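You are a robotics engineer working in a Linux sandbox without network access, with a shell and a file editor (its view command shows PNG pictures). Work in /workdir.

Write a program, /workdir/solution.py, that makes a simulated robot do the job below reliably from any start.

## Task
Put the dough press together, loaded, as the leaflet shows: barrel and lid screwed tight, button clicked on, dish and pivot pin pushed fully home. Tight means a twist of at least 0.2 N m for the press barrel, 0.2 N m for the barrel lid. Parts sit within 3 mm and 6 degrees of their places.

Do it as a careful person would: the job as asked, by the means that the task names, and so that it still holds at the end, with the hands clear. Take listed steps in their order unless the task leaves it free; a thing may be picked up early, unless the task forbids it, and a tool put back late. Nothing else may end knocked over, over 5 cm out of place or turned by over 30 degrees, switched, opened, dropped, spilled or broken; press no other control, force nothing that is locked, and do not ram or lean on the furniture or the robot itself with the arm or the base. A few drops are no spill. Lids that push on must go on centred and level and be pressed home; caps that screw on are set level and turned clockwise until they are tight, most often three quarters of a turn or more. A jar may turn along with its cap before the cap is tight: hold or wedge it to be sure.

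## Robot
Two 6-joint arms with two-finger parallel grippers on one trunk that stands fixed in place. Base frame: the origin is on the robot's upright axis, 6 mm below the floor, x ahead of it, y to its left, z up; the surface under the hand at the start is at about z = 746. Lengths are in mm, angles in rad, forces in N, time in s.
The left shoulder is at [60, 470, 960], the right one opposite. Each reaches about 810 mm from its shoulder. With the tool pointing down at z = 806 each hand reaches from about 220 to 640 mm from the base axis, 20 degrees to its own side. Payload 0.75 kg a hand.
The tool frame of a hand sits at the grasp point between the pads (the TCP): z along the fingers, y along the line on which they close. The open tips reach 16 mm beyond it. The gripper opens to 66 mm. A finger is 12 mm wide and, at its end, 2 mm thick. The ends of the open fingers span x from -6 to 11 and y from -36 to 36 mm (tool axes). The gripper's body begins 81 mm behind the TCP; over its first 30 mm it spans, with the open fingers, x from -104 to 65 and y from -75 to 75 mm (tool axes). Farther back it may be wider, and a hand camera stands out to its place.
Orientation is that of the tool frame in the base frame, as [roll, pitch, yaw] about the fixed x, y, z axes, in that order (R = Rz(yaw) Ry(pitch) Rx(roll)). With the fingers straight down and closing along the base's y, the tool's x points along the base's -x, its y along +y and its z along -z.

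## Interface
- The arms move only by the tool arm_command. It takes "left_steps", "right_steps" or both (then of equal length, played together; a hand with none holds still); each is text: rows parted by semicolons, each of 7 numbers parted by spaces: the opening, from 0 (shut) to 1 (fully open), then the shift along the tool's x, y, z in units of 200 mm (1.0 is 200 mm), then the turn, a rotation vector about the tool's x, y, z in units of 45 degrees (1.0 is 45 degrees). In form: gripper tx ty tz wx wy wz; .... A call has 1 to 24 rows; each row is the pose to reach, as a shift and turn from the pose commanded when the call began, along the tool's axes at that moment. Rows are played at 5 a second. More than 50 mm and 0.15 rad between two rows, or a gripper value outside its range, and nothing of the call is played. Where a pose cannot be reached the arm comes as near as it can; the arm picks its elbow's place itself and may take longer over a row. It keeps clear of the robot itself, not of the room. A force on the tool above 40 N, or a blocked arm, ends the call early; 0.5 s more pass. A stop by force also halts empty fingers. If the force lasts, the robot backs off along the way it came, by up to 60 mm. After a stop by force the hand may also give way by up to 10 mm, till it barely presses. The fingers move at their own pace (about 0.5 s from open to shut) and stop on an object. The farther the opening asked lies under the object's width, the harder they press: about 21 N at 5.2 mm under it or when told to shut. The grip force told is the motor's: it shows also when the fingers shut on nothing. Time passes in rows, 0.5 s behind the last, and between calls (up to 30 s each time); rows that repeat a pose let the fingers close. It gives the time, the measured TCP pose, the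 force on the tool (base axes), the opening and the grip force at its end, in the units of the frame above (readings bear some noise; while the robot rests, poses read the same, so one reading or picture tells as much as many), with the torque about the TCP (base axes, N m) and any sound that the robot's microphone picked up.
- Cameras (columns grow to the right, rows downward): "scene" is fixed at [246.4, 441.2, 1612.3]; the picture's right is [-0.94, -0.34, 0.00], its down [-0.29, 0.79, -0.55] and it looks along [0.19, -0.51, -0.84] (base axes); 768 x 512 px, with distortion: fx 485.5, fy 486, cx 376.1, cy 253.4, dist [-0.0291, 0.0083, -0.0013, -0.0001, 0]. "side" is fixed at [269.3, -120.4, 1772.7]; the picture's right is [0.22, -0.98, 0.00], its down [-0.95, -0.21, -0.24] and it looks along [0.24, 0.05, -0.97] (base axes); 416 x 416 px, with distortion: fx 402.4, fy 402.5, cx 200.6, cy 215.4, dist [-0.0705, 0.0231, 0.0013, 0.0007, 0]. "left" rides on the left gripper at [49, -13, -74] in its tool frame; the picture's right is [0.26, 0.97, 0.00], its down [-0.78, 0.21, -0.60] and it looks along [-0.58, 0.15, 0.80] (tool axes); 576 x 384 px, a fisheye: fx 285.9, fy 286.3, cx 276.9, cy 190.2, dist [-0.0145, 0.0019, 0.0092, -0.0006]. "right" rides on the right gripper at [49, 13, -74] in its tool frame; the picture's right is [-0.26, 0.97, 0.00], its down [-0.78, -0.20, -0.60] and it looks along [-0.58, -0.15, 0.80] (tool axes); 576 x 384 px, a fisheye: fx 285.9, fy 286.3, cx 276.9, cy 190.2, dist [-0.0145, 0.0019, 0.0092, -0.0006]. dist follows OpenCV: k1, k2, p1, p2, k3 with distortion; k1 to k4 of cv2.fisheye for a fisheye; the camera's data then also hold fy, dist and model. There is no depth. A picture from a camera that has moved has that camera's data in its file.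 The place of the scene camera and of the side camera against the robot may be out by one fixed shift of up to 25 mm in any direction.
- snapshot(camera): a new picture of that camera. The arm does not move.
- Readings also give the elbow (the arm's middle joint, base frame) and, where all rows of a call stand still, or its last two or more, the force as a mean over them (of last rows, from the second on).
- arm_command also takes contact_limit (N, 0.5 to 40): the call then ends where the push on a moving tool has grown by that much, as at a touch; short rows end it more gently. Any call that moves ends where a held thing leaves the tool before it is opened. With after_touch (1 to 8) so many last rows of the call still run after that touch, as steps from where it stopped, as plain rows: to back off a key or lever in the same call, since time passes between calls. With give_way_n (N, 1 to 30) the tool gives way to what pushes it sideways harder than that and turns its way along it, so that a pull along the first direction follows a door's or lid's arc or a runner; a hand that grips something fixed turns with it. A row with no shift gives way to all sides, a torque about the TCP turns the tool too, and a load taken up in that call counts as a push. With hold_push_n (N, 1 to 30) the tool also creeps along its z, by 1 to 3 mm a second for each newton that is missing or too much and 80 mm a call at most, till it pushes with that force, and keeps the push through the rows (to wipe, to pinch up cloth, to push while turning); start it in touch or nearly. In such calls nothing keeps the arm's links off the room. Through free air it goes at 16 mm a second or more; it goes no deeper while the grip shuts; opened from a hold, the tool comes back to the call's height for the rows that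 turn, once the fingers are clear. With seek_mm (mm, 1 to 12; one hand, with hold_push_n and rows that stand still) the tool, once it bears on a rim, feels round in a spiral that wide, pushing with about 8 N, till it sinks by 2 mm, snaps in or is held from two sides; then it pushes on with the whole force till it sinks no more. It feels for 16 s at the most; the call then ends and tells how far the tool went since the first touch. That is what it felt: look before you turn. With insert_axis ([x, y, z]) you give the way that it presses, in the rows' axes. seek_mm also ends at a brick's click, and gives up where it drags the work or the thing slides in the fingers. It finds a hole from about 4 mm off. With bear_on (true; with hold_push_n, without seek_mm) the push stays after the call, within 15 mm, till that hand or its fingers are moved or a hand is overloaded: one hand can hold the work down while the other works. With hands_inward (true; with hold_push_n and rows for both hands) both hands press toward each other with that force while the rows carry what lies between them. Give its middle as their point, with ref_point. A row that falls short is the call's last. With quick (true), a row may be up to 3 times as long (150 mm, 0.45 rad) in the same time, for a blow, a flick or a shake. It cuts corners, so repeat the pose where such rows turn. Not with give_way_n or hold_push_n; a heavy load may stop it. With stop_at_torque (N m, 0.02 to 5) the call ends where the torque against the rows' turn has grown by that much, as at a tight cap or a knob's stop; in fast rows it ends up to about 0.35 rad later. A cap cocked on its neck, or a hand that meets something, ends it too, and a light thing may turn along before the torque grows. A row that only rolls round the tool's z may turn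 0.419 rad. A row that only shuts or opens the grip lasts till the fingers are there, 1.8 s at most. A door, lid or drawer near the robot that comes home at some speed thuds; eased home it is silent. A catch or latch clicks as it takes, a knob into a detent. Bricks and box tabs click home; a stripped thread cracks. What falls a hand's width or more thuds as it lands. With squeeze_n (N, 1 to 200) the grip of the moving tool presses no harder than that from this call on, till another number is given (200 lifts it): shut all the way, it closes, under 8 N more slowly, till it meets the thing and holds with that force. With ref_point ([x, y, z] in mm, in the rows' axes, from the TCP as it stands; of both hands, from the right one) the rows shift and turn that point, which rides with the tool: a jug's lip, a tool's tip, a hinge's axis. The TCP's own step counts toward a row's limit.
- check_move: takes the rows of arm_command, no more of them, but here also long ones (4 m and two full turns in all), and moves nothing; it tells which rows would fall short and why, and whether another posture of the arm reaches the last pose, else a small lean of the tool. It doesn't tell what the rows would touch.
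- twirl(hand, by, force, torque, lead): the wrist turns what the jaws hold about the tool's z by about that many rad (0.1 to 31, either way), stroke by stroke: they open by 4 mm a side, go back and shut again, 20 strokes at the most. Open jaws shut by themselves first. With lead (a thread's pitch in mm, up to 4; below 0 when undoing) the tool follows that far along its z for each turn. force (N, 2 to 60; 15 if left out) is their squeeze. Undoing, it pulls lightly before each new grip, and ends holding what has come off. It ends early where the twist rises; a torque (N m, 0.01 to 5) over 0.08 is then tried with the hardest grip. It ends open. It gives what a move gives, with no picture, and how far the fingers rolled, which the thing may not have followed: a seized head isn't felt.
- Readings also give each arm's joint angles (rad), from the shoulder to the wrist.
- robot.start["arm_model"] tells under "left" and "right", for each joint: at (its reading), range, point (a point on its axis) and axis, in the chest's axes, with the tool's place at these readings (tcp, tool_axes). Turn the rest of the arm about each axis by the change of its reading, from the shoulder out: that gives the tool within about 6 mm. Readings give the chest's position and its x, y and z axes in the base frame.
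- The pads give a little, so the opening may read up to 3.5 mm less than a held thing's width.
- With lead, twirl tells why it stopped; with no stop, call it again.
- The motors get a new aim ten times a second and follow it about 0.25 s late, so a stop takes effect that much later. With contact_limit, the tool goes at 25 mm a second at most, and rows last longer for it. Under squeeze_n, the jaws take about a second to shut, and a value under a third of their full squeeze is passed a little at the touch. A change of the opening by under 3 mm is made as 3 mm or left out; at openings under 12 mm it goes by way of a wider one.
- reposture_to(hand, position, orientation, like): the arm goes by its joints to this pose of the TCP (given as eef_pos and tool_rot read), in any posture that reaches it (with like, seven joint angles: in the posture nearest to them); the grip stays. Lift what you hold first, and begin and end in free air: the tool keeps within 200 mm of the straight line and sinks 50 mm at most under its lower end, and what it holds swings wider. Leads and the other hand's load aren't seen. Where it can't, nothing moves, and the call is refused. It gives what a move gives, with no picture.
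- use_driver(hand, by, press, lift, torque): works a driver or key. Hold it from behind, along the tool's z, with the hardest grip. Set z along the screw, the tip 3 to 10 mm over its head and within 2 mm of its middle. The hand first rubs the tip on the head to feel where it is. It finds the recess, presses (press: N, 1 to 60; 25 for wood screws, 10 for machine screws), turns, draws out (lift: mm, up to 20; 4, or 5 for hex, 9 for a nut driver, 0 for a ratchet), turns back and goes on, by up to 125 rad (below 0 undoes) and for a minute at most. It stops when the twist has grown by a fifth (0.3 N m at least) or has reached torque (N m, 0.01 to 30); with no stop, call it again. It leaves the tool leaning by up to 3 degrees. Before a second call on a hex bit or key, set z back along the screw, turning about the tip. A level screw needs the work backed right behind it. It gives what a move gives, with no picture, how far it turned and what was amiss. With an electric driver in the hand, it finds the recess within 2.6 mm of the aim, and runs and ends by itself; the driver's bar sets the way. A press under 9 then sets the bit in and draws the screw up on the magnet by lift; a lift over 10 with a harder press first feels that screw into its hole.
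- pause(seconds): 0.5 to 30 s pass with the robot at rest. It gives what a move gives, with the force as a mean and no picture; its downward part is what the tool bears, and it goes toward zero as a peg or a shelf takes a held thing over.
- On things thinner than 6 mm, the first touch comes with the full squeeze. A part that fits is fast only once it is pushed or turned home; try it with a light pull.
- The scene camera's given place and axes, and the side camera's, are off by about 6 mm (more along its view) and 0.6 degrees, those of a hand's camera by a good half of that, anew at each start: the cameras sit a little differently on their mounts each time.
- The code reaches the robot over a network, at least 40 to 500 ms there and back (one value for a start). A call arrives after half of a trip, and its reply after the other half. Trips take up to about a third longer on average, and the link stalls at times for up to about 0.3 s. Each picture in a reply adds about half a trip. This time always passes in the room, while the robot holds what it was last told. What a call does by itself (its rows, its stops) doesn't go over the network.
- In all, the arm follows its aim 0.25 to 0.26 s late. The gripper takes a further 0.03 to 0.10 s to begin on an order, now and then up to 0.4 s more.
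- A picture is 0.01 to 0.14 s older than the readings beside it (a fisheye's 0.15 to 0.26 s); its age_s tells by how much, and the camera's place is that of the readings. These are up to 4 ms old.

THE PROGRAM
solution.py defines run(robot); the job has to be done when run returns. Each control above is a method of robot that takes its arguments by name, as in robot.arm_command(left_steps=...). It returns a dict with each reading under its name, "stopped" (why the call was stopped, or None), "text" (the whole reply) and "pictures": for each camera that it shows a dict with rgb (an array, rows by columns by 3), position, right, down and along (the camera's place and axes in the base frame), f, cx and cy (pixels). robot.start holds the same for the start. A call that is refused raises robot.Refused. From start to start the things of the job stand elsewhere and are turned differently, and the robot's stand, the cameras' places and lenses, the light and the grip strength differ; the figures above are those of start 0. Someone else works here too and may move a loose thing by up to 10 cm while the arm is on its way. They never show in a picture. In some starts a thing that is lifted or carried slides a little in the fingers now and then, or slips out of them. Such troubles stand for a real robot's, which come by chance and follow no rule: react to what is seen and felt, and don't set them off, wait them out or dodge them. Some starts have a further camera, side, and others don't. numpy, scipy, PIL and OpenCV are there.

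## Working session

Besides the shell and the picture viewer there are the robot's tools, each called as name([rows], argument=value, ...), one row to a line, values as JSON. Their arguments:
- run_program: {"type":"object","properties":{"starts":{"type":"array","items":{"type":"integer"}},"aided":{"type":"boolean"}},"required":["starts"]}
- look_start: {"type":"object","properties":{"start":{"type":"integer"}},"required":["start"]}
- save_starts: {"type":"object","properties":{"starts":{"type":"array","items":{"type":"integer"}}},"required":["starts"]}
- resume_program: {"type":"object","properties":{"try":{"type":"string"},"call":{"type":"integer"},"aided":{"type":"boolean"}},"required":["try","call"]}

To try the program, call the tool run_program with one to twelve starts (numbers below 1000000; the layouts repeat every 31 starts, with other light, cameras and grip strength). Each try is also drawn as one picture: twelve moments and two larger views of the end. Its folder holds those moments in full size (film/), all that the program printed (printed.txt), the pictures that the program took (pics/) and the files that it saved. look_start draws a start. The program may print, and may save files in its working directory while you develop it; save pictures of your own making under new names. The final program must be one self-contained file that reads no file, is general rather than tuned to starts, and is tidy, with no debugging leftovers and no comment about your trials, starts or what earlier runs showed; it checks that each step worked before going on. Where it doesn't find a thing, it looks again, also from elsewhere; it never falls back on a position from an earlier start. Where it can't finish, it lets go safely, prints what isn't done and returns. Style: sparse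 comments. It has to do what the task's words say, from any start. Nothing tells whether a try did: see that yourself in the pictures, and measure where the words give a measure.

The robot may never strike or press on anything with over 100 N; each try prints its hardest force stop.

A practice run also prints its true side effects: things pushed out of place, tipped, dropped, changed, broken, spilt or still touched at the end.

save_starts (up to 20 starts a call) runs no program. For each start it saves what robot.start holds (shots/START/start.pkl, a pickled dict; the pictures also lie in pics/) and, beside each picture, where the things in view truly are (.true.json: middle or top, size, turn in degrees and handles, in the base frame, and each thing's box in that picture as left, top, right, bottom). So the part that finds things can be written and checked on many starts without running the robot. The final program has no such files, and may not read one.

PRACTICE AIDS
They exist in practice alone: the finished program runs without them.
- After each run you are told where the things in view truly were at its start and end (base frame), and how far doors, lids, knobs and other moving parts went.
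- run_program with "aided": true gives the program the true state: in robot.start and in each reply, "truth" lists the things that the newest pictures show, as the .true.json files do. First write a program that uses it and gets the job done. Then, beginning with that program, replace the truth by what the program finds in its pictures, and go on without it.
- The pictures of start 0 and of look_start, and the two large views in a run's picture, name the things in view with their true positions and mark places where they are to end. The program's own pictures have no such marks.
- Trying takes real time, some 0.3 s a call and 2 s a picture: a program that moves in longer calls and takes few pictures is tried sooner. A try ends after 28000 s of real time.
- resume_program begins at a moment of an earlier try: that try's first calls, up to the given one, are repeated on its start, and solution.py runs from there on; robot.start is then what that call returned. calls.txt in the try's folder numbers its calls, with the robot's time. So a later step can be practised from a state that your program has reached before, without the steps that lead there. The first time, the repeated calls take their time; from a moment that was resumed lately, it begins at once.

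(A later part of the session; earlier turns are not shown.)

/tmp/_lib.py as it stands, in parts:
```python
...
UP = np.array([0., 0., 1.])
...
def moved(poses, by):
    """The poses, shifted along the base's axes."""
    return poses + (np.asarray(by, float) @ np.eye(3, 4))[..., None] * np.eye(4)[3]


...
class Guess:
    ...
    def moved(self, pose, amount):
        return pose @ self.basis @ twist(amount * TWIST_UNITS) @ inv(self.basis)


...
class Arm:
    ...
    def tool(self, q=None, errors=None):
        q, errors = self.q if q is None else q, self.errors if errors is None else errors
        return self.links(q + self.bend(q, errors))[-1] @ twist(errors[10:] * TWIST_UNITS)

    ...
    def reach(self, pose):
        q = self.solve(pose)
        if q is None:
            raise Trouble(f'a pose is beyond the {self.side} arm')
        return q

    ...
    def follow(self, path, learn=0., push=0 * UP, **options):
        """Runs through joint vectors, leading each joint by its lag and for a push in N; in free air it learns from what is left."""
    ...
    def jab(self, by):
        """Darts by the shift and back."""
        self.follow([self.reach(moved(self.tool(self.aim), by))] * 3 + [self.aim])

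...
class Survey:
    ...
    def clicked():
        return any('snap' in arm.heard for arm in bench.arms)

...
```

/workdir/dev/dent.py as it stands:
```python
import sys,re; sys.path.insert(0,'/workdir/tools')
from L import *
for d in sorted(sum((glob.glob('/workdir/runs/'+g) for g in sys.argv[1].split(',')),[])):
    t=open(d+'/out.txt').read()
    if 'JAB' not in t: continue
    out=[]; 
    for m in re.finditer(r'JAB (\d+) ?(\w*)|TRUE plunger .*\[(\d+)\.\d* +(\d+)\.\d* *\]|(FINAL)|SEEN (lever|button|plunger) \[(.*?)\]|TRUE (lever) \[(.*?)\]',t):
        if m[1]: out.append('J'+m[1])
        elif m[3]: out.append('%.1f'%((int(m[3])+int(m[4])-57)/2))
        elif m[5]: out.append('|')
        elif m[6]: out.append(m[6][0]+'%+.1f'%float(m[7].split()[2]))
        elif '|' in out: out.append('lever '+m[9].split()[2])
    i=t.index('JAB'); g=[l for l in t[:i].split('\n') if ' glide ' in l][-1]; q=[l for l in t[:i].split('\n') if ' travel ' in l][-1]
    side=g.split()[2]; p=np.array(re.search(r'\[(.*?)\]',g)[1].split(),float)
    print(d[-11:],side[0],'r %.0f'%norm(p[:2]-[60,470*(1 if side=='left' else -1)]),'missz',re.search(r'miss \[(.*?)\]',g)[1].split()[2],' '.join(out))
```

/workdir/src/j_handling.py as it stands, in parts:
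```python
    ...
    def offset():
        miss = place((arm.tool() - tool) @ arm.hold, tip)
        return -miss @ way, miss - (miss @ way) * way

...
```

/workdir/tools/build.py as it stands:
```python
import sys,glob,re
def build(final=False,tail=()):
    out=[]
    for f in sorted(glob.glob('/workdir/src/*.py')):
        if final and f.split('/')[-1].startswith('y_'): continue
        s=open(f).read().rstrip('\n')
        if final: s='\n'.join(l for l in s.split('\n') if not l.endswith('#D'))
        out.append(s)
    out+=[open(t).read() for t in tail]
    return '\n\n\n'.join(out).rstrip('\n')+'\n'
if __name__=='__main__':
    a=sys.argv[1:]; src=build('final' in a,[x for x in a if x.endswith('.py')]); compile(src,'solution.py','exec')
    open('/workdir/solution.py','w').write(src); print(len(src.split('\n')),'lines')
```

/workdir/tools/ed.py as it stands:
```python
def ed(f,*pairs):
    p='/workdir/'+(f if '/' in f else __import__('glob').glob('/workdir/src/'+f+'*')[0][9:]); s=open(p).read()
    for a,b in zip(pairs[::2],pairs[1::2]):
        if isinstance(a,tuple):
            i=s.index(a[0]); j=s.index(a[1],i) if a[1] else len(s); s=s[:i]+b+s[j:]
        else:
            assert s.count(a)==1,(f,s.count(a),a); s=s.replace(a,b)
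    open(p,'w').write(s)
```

```bash
cd /workdir; cat tools/sum.py
```

```text
"""sum.py GLOB : key lines of runs"""
import sys,glob,re
for d in sorted(glob.glob('/workdir/runs/'+sys.argv[1])):
    t=open(d+'/out.txt').read(); out=[]; fin=False
    for l in t.split('\n'):
        w=l.split(); fin|='FINAL' in l
        l=re.sub(r' +',' ',l).replace('[ ','[').replace(' ]',']')
        if 'TROUBLE' in l: out.append('\n  !'+re.sub(r"TROUBLE \w+\(|; the commanded pose is now the measured one|the (left|right) arm stopped: ",'',l)[:170]+'\n  ')
        elif 'CHECKPOINT' in l: out.append('%s@%s'%(w[2].split('_')[1][:3],w[0]))
        elif 'TIGHTEN' in l: v=re.search(r'\[(.*)\]',l)[1].split(); out.append('T'+v[-1])
        elif 'JAB' in l: out.append('J'+w[2])
        elif 'ASIDE' in l: out.append('~'+w[2][:3])
        elif 'DRAW' in l: out.append('<'+w[2][:3])
        elif ' feed ' in l and not re.search(r'\[-?0\. -?0\. -?0\.\]$',l): out.append('c')
        elif 'SEEN' in l and w[2] in ('lever','pin','dish'): out.append('%s%s'%(w[2][:3],re.sub(r'(\.\d)\d',r'\1',re.search(r'\[.*?\]',l)[0])))
        elif 'Traceback' in l: out.append(t[t.index('Traceback'):].split('\n\n')[0][-500:]); break
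        elif fin and 'TRUE' in l and w[2]!='stand' and len(sys.argv)>2: out.append(('\n  =' if w[2]=='dish' else '')+re.sub(r'\.(?=[ \]])','',l.split('TRUE ')[1]).replace(' yaw ','y').replace(' tilt ','t'))
    print(d.split('/')[-1],re.sub(r'(c )+',lambda m:'c%d '%(len(m[0])//2),' '.join(out)))
```

```bash
cd /workdir && python3 - <<'E'
import sys; sys.path.insert(0,'tools')
from ed import ed
ed('e_arm','''    def jab(self, by):
        """Darts by the shift and back."""
        self.follow([self.reach(moved(self.tool(self.aim), by))] * 3 + [self.aim])
''','''    def jab(self, by, rows):
        """Darts by the shift for so many rows, and back."""
        self.follow([self.reach(moved(self.tool(self.aim), by))] * rows + [self.aim])
''')
ed('k_steps','''        for depth in (22, 28, 35, 42):
            if not clicked():
                arm.jab(-depth * UP)
''','''        for depth, rows in ((32, 1), (39, 1), (46, 1), (46, 2), (46, 3)):
            if not clicked():
                arm.jab(-depth * UP, rows)
''','arm.jab(way * briskness)','arm.jab(way * briskness, 3)','if offset[2] > 6:','if offset[2] > 8:')
E
python3 tools/build.py dev/t_run.py; python3 dev/dent.py '052*'; ls runs/052_start28/cp* runs/052_start43/cp*; sed -n 1,250p src/j_handling.py
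```

```text
2341 lines
052_start28 l r 515 missz -0.86 140.5 134.5 132.5 130.5 128.5 127.0 125.5 125.5 p+6.9 125.5 127.5 128.5 130.5 133.0 138.5 145.5 136.5 133.5 132.0 130.5 128.0 125.5 123.5 122.0 121.5 p+2.4 121.5 b+2.3 J22 117.0 l-0.8 | 117.0 lever 192.
052_start29 l r 485 missz 2.08 140.0 136.0 134.0 132.5 131.0 128.5 125.5 123.5 122.5 122.0 p+3.7 122.0 b+2.4 J22 119.0 l-0.5 | 118.0 lever 192.
052_start32 l r 501 missz 1.73 139.5 136.0 133.5 132.5 130.5 128.5 126.0 123.5 123.5 p+4.0 123.5 b+4.2 J22 120.0 l-1.4 | 118.0 lever 192.
052_start33 l r 549 missz 0.72 141.5 138.0 137.0 133.5 131.0 128.5 125.5 122.5 123.0 p+2.8 123.0 b+2.4 J22 119.5 l-1.9 | 119.5 lever 193.
052_start34 l r 515 missz -0.31 140.0 134.0 129.0 127.0 125.0 123.0 122.5 p+3.5 122.5 b+2.8 J22 120.0 l+0.4 | 119.0 lever 192.
052_start36 l r 516 missz 1.99 139.0 135.0 132.0 129.0 126.0 123.0 121.0 121.0 p+1.6 121.0 b+1.5 J22 119.0 l-1.3 | 118.0 lever 192.
052_start37 l r 541 missz 1.38 138.5 135.0 132.0 130.0 128.0 126.0 123.5 122.0 120.5 p+1.0 120.5 b+0.2 J22 119.0 l-2.1 | 118.0 lever 192.
052_start40 r r 548 missz 1.68 141.0 136.0 132.0 129.5 126.5 123.0 123.0 p+3.6 123.0 b+2.0 J22 119.0 l-2.0 | 120.0 lever 193.
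052_start41 l r 530 missz 2.02 140.0 134.0 131.0 128.0 127.0 127.5 123.0 123.0 p+2.7 123.0 b+3.0 J22 120.0 l-1.6 | 119.0 lever 192.
052_start43 l r 558 missz 1.61 138.5 135.0 133.0 131.5 129.5 126.5 124.5 124.0 p+4.5 124.0 b+1.4 J22 117.0 J28 120.0 l-1.0 | 119.0 lever 192.
052_start44 l r 551 missz 2.48 138.0 135.0 133.0 131.0 129.0 126.5 124.5 123.0 122.5 p+1.6 122.5 b-0.2 J22 119.0 l-0.9 | 119.0 lever 192.
052_start53 l r 535 missz 0.41 139.0 134.0 132.0 128.0 125.0 121.0 121.0 p+0.4 121.0 b+0.4 J22 118.0 J28 116.0 J35 117.0 l-4.5 | 116.0 lever 189.
runs/052_start28/cp_212_place_stand.pkl
runs/052_start28/cp_309_slide_dish_in.pkl
runs/052_start28/cp_332_seat_die.pkl
runs/052_start28/cp_463_screw_barrel_on.pkl
runs/052_start28/cp_491_load_dough.pkl
runs/052_start28/cp_592_insert_plunger.pkl
runs/052_start28/cp_702_screw_lid_on.pkl
runs/052_start28/cp_735_click_button_on.pkl
runs/052_start28/cp_766_lay_lever_in.pkl
runs/052_start28/cp_801_push_pin_home.pkl
runs/052_start43/cp_138_place_stand.pkl
runs/052_start43/cp_173_slide_dish_in.pkl
runs/052_start43/cp_195_seat_die.pkl
runs/052_start43/cp_295_screw_barrel_on.pkl
runs/052_start43/cp_319_load_dough.pkl
runs/052_start43/cp_347_insert_plunger.pkl
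runs/052_start43/cp_447_screw_lid_on.pkl
runs/052_start43/cp_481_click_button_on.pkl
runs/052_start43/cp_526_lay_lever_in.pkl
runs/052_start43/cp_562_push_pin_home.pkl
# ---------------------------------------------------------------- picking up and setting down

HOVER = 45
MOST_LOAD = 13.5  # N m that a shoulder can still raise
HOLDERS = {DOUGH: SAUCER, PIN: CRADLE}
MOVABLE = (DISH, DIE, BARREL, PLUNGER, LID, BUTTON, LEVER)
FEELERS = [0 * UP, 0 * UP, *circle(5, 1.4)[[0, 2, 4, 1, 3]], *circle(7, 2.8)[[0, 3, 6, 2, 5, 1, 4]], 0 * UP, 0 * UP]


def above(tools, height=HOVER):
    """Tool poses raised along their pads."""
    return moved(tools, unit(UP - tools[..., :3, 1] * tools[..., 2:3, 1]) * height)


def strain(arm, tools):
    """How awkward each tool pose is for the arm: more so near where it got stuck, infinitely at its limits."""
    q = arm.inverse(tools) - .01 * arm.errors[:6]
    within = ((q > [-2.9, -1.7, .52, -2.9, .28, -2.85]) & (q < [2.9, 1.205, 2.9, 2.9, 2.08, 2.85])).all(-1)
    within &= (tools[..., 2, 2] < -.4) & (abs(tools[..., 2, 1]) < .66)
    over = np.maximum(abs(q[..., 1:]) * [1, -1, 1, -1, 1] + [-1.1, .95, -.8, .6, -2.3], 0) ** 2 @ [150, 6, 1, 5, 2]
    leaning = np.arccos(np.minimum(-tools[..., 2, 2], 1)) ** 2 + 8 * tools[..., 2, 1] ** 2
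    return np.where(within, leaning + over + .05 * abs(q[..., 5]) + 3 * arm.stuck_at(tools), np.inf)


def blindness(bench, arm, tool, thing, grasp):
    """A cost that rises where the camera sees little of the press past the fingers."""
    near = [(finger_solids(thing.width), inv(arm.mount)), (thing.shape, inv(grasp @ arm.mount))]
    count = len(Outline(arm.picture, bench.press, inv(tool @ arm.mount) @ bench.stand, near).points)
    return (60 / count) ** 2 if count > 40 else np.inf


def best_tool(bench, arm, thing, grasp, poses, way=None):
    """The cost and the tool pose that suit the grasp best, for the thing in any of the poses; way holds offsets to pass."""
    tools, obstacles, best = np.array(poses) @ grasp, bench.poses([thing]), (np.inf, None)
    passed = np.array([tools, above(tools)]) if way is None else moved(tools, way[:, None])
    openings = [thing.opening, OPEN] if way is None else [thing.opening] * len(way)
    costs, touched = strain(arm, passed).max(0), [thing, HOLDERS.get(thing), *bench.fitted]
    weight = thing.weight * all(grasp is not drag for drag in thing.drags)
    for i in np.argsort(costs):
        if costs[i] >= best[0]:
            break
        on_table, postures = way is None and tools[i, 2, 3] < bench.table + 60, [arm.solve(tool) for tool in passed[:, i]]
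        gap = min(bench.clearance(arm, q, opening, {**obstacles, thing: tool @ inv(grasp)}, touched, tips=on_table)
                  for q, tool, opening in zip(postures, passed[:, i], openings))
        if gap > 3:
            load = max(arm.loads(q)[1] + weight * arm.loads(q, AT_PADS)[1] for q in postures) if weight > 1 else 0
            cost = costs[i] + 2 * max(1 - gap / 16, 0) ** 2 + 3 * max(load + .9 - MOST_LOAD, 0) ** 2
            if way is not None and cost < best[0]:
                cost += blindness(bench, arm, moved(tools[i], way[:2].mean(0)), thing, grasp)
            if load < MOST_LOAD and cost < best[0]:
                best = cost, tools[i]
    return best


def grips(bench, thing, pose, grasps=None):
    """All ways to take the thing at the pose, as cost, arm, grasp and tool pose; the cheapest first."""
    found = []
    for arm, grasp in itertools.product(bench.arms, grasps or thing.grasps):
        cost, tool = best_tool(bench, arm, thing, grasp, pose @ thing.twins)
        if tool is not None:
            found.append((cost, arm, grasp, tool))
    return sorted(found, key=first)


def take_hold(bench, thing, arm, grasp, tool):
    """Looks closely and grips; gives the tool pose."""
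    arm.opening = OPEN
    bench.travel(arm, above(tool))
    for height in (HOVER - 6, HOVER - 12):
        planned = bench.loose[thing]
        fit = find_near(View(bench, arm), thing, planned, 6)
        if fit.score < .5:
            raise Trouble(f'the {thing.name} is not where it was')
        bench.loose[thing], change = fit.world, (fit.world - planned)[:3, 3]
        tool = moved(tool, change) if thing.spins_at(planned) else fit.world @ inv(planned) @ tool
        arm.opening = thing.opening
        arm.glide(above(tool, height), 4, .6)
        if norm(change) < 8:
            break
    arm.glide(above(tool, 8), 8, .6)
    arm.glide(tool, 4, .1)
    arm.grip(0, thing.squeeze)
    if not thing.fills(arm.width):
        raise Trouble(f'the grip missed the {thing.name}')
    arm.hold, arm.grasp = inv(grasp), grasp
    if thing is DIE:
        arm.hold = arm.hold @ rz(heading(inv(tool @ arm.hold) @ fit.world))
    return tool


def feed(arm, tool, way, tip, enough, inside=0, lead=6, push=0):
    """Advances the held part till its tip is enough mm short of where the tool pose puts it, or rests nearer than inside.

    Where it catches sooner, it tries beside and a little harder. Tells whether it got there.
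    """
    def offset():
        miss = place((arm.tool() - tool) @ arm.hold, tip)
        return -miss @ way, miss - (miss @ way) * way

    deepest, aside, trim, catches = offset()[0], np.zeros(3), np.zeros(3), []
    while deepest > enough:
        harder = min(1 + len(catches) / 8, 1.5)
        arm.glide(moved(tool, aside + trim - way * (max(deepest, enough + 1) - lead * harder)), 2, push=way * push * harder ** 2)
        short, beside = offset()
        note('feed', short, beside, aside); tell(arm.held)  #D
        if short > max(deepest - 1.5, enough):
            tries = sum(catch < short + 3 for catch in catches)
            if short < inside or tries >= len(FEELERS) or len(catches) > 25:
                return short < inside
            catches.append(min(deepest, short))
            trim = np.clip(trim + .6 * (aside - beside), -2.5, 2.5)
            aside = place(swing(UP, way), FEELERS[tries])
            arm.glide(moved(tool, aside + trim - way * (short + 3)), 3)
        deepest = min(deepest, short)
    return True


def pick(bench, thing, arm, grasp, tool):
    """Lifts the thing; where it does not come up, it is put back and counts as heavier."""
    tool = take_hold(bench, thing, arm, grasp, tool)
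    arm.held, arm.burden, pose = thing, thing.weight, bench.loose.pop(thing)
    try:
        free = pose[2, 3] < bench.table + 60 or feed(arm, above(tool), UP, thing.middle, HOVER - 20)
        if free and arm.glide(above(tool), 10, .5)[2] > -20:
            return View(bench, arm).find_held(.4)
    except Stopped:
        if not thing.fills(arm.width):
            raise
    bench.loose[thing], thing.weight = pose, thing.weight + .6
    arm.glide(tool)
    release(arm, thing.opening)
    raise Trouble(f'the {thing.name} cannot be lifted')


def release(arm, opening, way=None):
    """Eases off, opens and draws back."""
    arm.relax()
    arm.grip(min(OPEN, max(opening, arm.width + 8)))
    arm.held, tool = None, arm.tool()
    for share in (1, .6, .3):
        arm.haven = above(tool, share * HOVER) if way is None else moved(tool, share * way)
        if arm.solve(arm.haven) is not None:
            arm.glide(arm.haven, 10, .3)
            return


def carrying(arm, pose):
    """The tool pose that brings the held thing to the pose."""
    return pose @ rz(heading(arm.grasp @ arm.hold) if arm.held.twins is SPINS else 0) @ inv(arm.hold)


def set_down(bench, arm, pose):
    thing, tool = arm.held, carrying(arm, pose)
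    bench.travel(arm, shift(z=HOVER) @ tool)
    arm.glide(shift(z=8) @ tool, 10, .6)
    for depth in (3, 6, 9):
        if arm.glide(shift(z=-depth) @ tool, 3)[2] > 1.5:
            break
    bench.loose[thing] = tool @ arm.hold
    release(arm, thing.opening)


def room_around(things, points):
    return np.min([footprint_gap(thing, pose, points).min(-1) for thing, pose in things], axis=0)


def free_spots(bench, thing, zones, towards):
    """Poses on the table in which the thing keeps clear of the others and of the zones; near and roomy ones first."""
    grid, spots = np.array(list(itertools.product(range(250, 620, 15), range(-330, 430, 15), [bench.table]))), []
    for pose in (SPINS[:1] if thing.spins_at(thing.rests[0]) else SPINS[::2]) @ thing.rests[0]:
        corners = place(pose, thing.points)
        points = grid[:, None] + corners[np.unique((corners[:, :2] / 12).round(), axis=0, return_index=True)[1]]
        room = room_around([*bench.poses([thing]).items(), *zones], points)
        costs = norm(grid[:, :2] - towards, axis=1) + 5 * np.maximum(38 - room, 0)
        costs[(room < 14) | (PLATFORM.gap(points).min(1) < 12) | (bench.ground.gap(points).max(1) > 8)] = np.inf
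        while costs.min() < np.inf:
            spots.append((costs.min(), moved(pose, grid[costs.argmin()])))
            costs[norm(grid - grid[costs.argmin()], axis=1) < 28] = np.inf
    return [pose for _, pose in sorted(spots, key=first)]


def find_spot(bench, thing, takes, zones, towards, onward=None):
    """Chooses a grip and a free spot from which the thing can be taken up again; onward prices that next grip."""
    def cheapest(options, spot):
        best = np.inf, None, None
        for option in options:
            if option[0] < best[0]:
                cost, tool = best_tool(bench, option[1], thing, option[2], spot @ thing.twins)
                best = min(best, (cost + option[0], option, tool), key=first)
        return best

    plans, retakes = [], sorted(((onward(*grip) if onward else 0, *grip) for grip in itertools.product(bench.arms, thing.grasps)), key=first)
    for rank, spot in enumerate(free_spots(bench, thing, zones, towards)[:400]):
        later, _, _ = cheapest(retakes, spot)
        cost, take, goal = cheapest(takes * int(later < np.inf), spot)
        if cost < np.inf:
            plans.append((cost + later + .15 * len(plans), take, goal @ inv(take[2])))
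            if min(map(first, plans)) < 1.5 + .5 * len(plans):
                break
    if onward and not plans:
        return find_spot(bench, thing, takes, zones, towards)
    if not plans:
        raise Blocked(f'no place to move the {thing.name} to')
    note('ASIDE', thing.name, min(plans, key=first)[1][1].side, '->', min(plans, key=first)[2][:3, 3], 'cost', min(plans, key=first)[0], 'tried', rank)  #D
    return min(plans, key=first)[1:]


def set_aside(bench, thing, *wishes):
    takes = grips(bench, thing, bench.loose[thing])
    if not takes:
        raise Blocked(f'the {thing.name} is out of reach')
    (_, arm, grasp, tool), spot = find_spot(bench, thing, takes, *wishes)
    pick(bench, thing, arm, grasp, tool)
    set_down(bench, arm, spot)


def draw_nearer(bench, thing):
    """Slides a thing out from where it cannot be lifted, after clearing its way."""
    pose, plans = bench.loose[thing], []
    takes = grips(bench, thing, pose, thing.drags)[:6]
    for step in np.concatenate([circle(12, length) for length in (35, 70, 110, 160)]) if takes else ():
        swept = place(pose, thing.points) + np.linspace(0, step, 8)[:, None]
        gaps = {other: footprint_gap(other, at, swept).min(1) for other, at in bench.poses([thing]).items()}
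        near = [other for other, gap in gaps.items() if gap.min() < min(12, gap[0] - 1)]
        if all(other in MOVABLE and other in bench.loose for other in near) and bench.ground.gap(swept[-1]).max() < 8:
            cleared = bench.supposing(bench.stand, near)
            later = min([grip[0] for grip in grips(cleared, thing, moved(pose, step))] + [20 + step[0] / 10]) + 4 * len(near)
            for _, arm, grasp, tool in takes:
                cost = sum(best_tool(cleared, arm, thing, grasp, [moved(tool @ inv(grasp), step * share)])[0] for share in (0, .5, 1))
                plans.append((cost / 3 + later + (2 * abs(step @ tool[:3, 1]) + norm(step)) / 150, arm, grasp, tool, step, near))
    cost, arm, grasp, tool, step, near = min(plans, key=first, default=[np.inf] * 6)
    if cost == np.inf:
        raise Blocked(f'the {thing.name} is out of reach')
    note('DRAW', thing.name, arm.side, step, 'cost', cost)  #D
    for other in near:
        zones = [(thing, moved(pose, step * share + margin)) for share in (0, .5, 1) for margin in circle(4, 20)]
        set_aside(bench, other, zones + [(LANE, bench.stand)], bench.loose[other][:2, 3])
    tool = take_hold(bench, thing, arm, grasp, tool)
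    miss = arm.glide(moved(tool, step + UP), 6)
    bench.loose[thing] = moved(bench.loose[thing], step + miss * [1, 1, 0])
    release(arm, thing.opening)
```

```bash
cd /workdir && python3 dev/plan_all.py 9 | tail -5
```

```text
Traceback (most recent call last):
  File "/workdir/dev/plan_all.py", line 27, in <module>
    if len(A)==1: I=[one(A[0])]
                     ~~~^^^^^^
  File "/workdir/dev/plan_all.py", line 19, in one
    s(b)
    ~^^^
  File "/tmp/_lib.py", line 1867, in click_button_on
    arm.jab(-depth * UP, rows)
    ~~~~~~~^^^^^^^^^^^^^^^^^^^
TypeError: jab() takes 2 positional arguments but 3 were given
```

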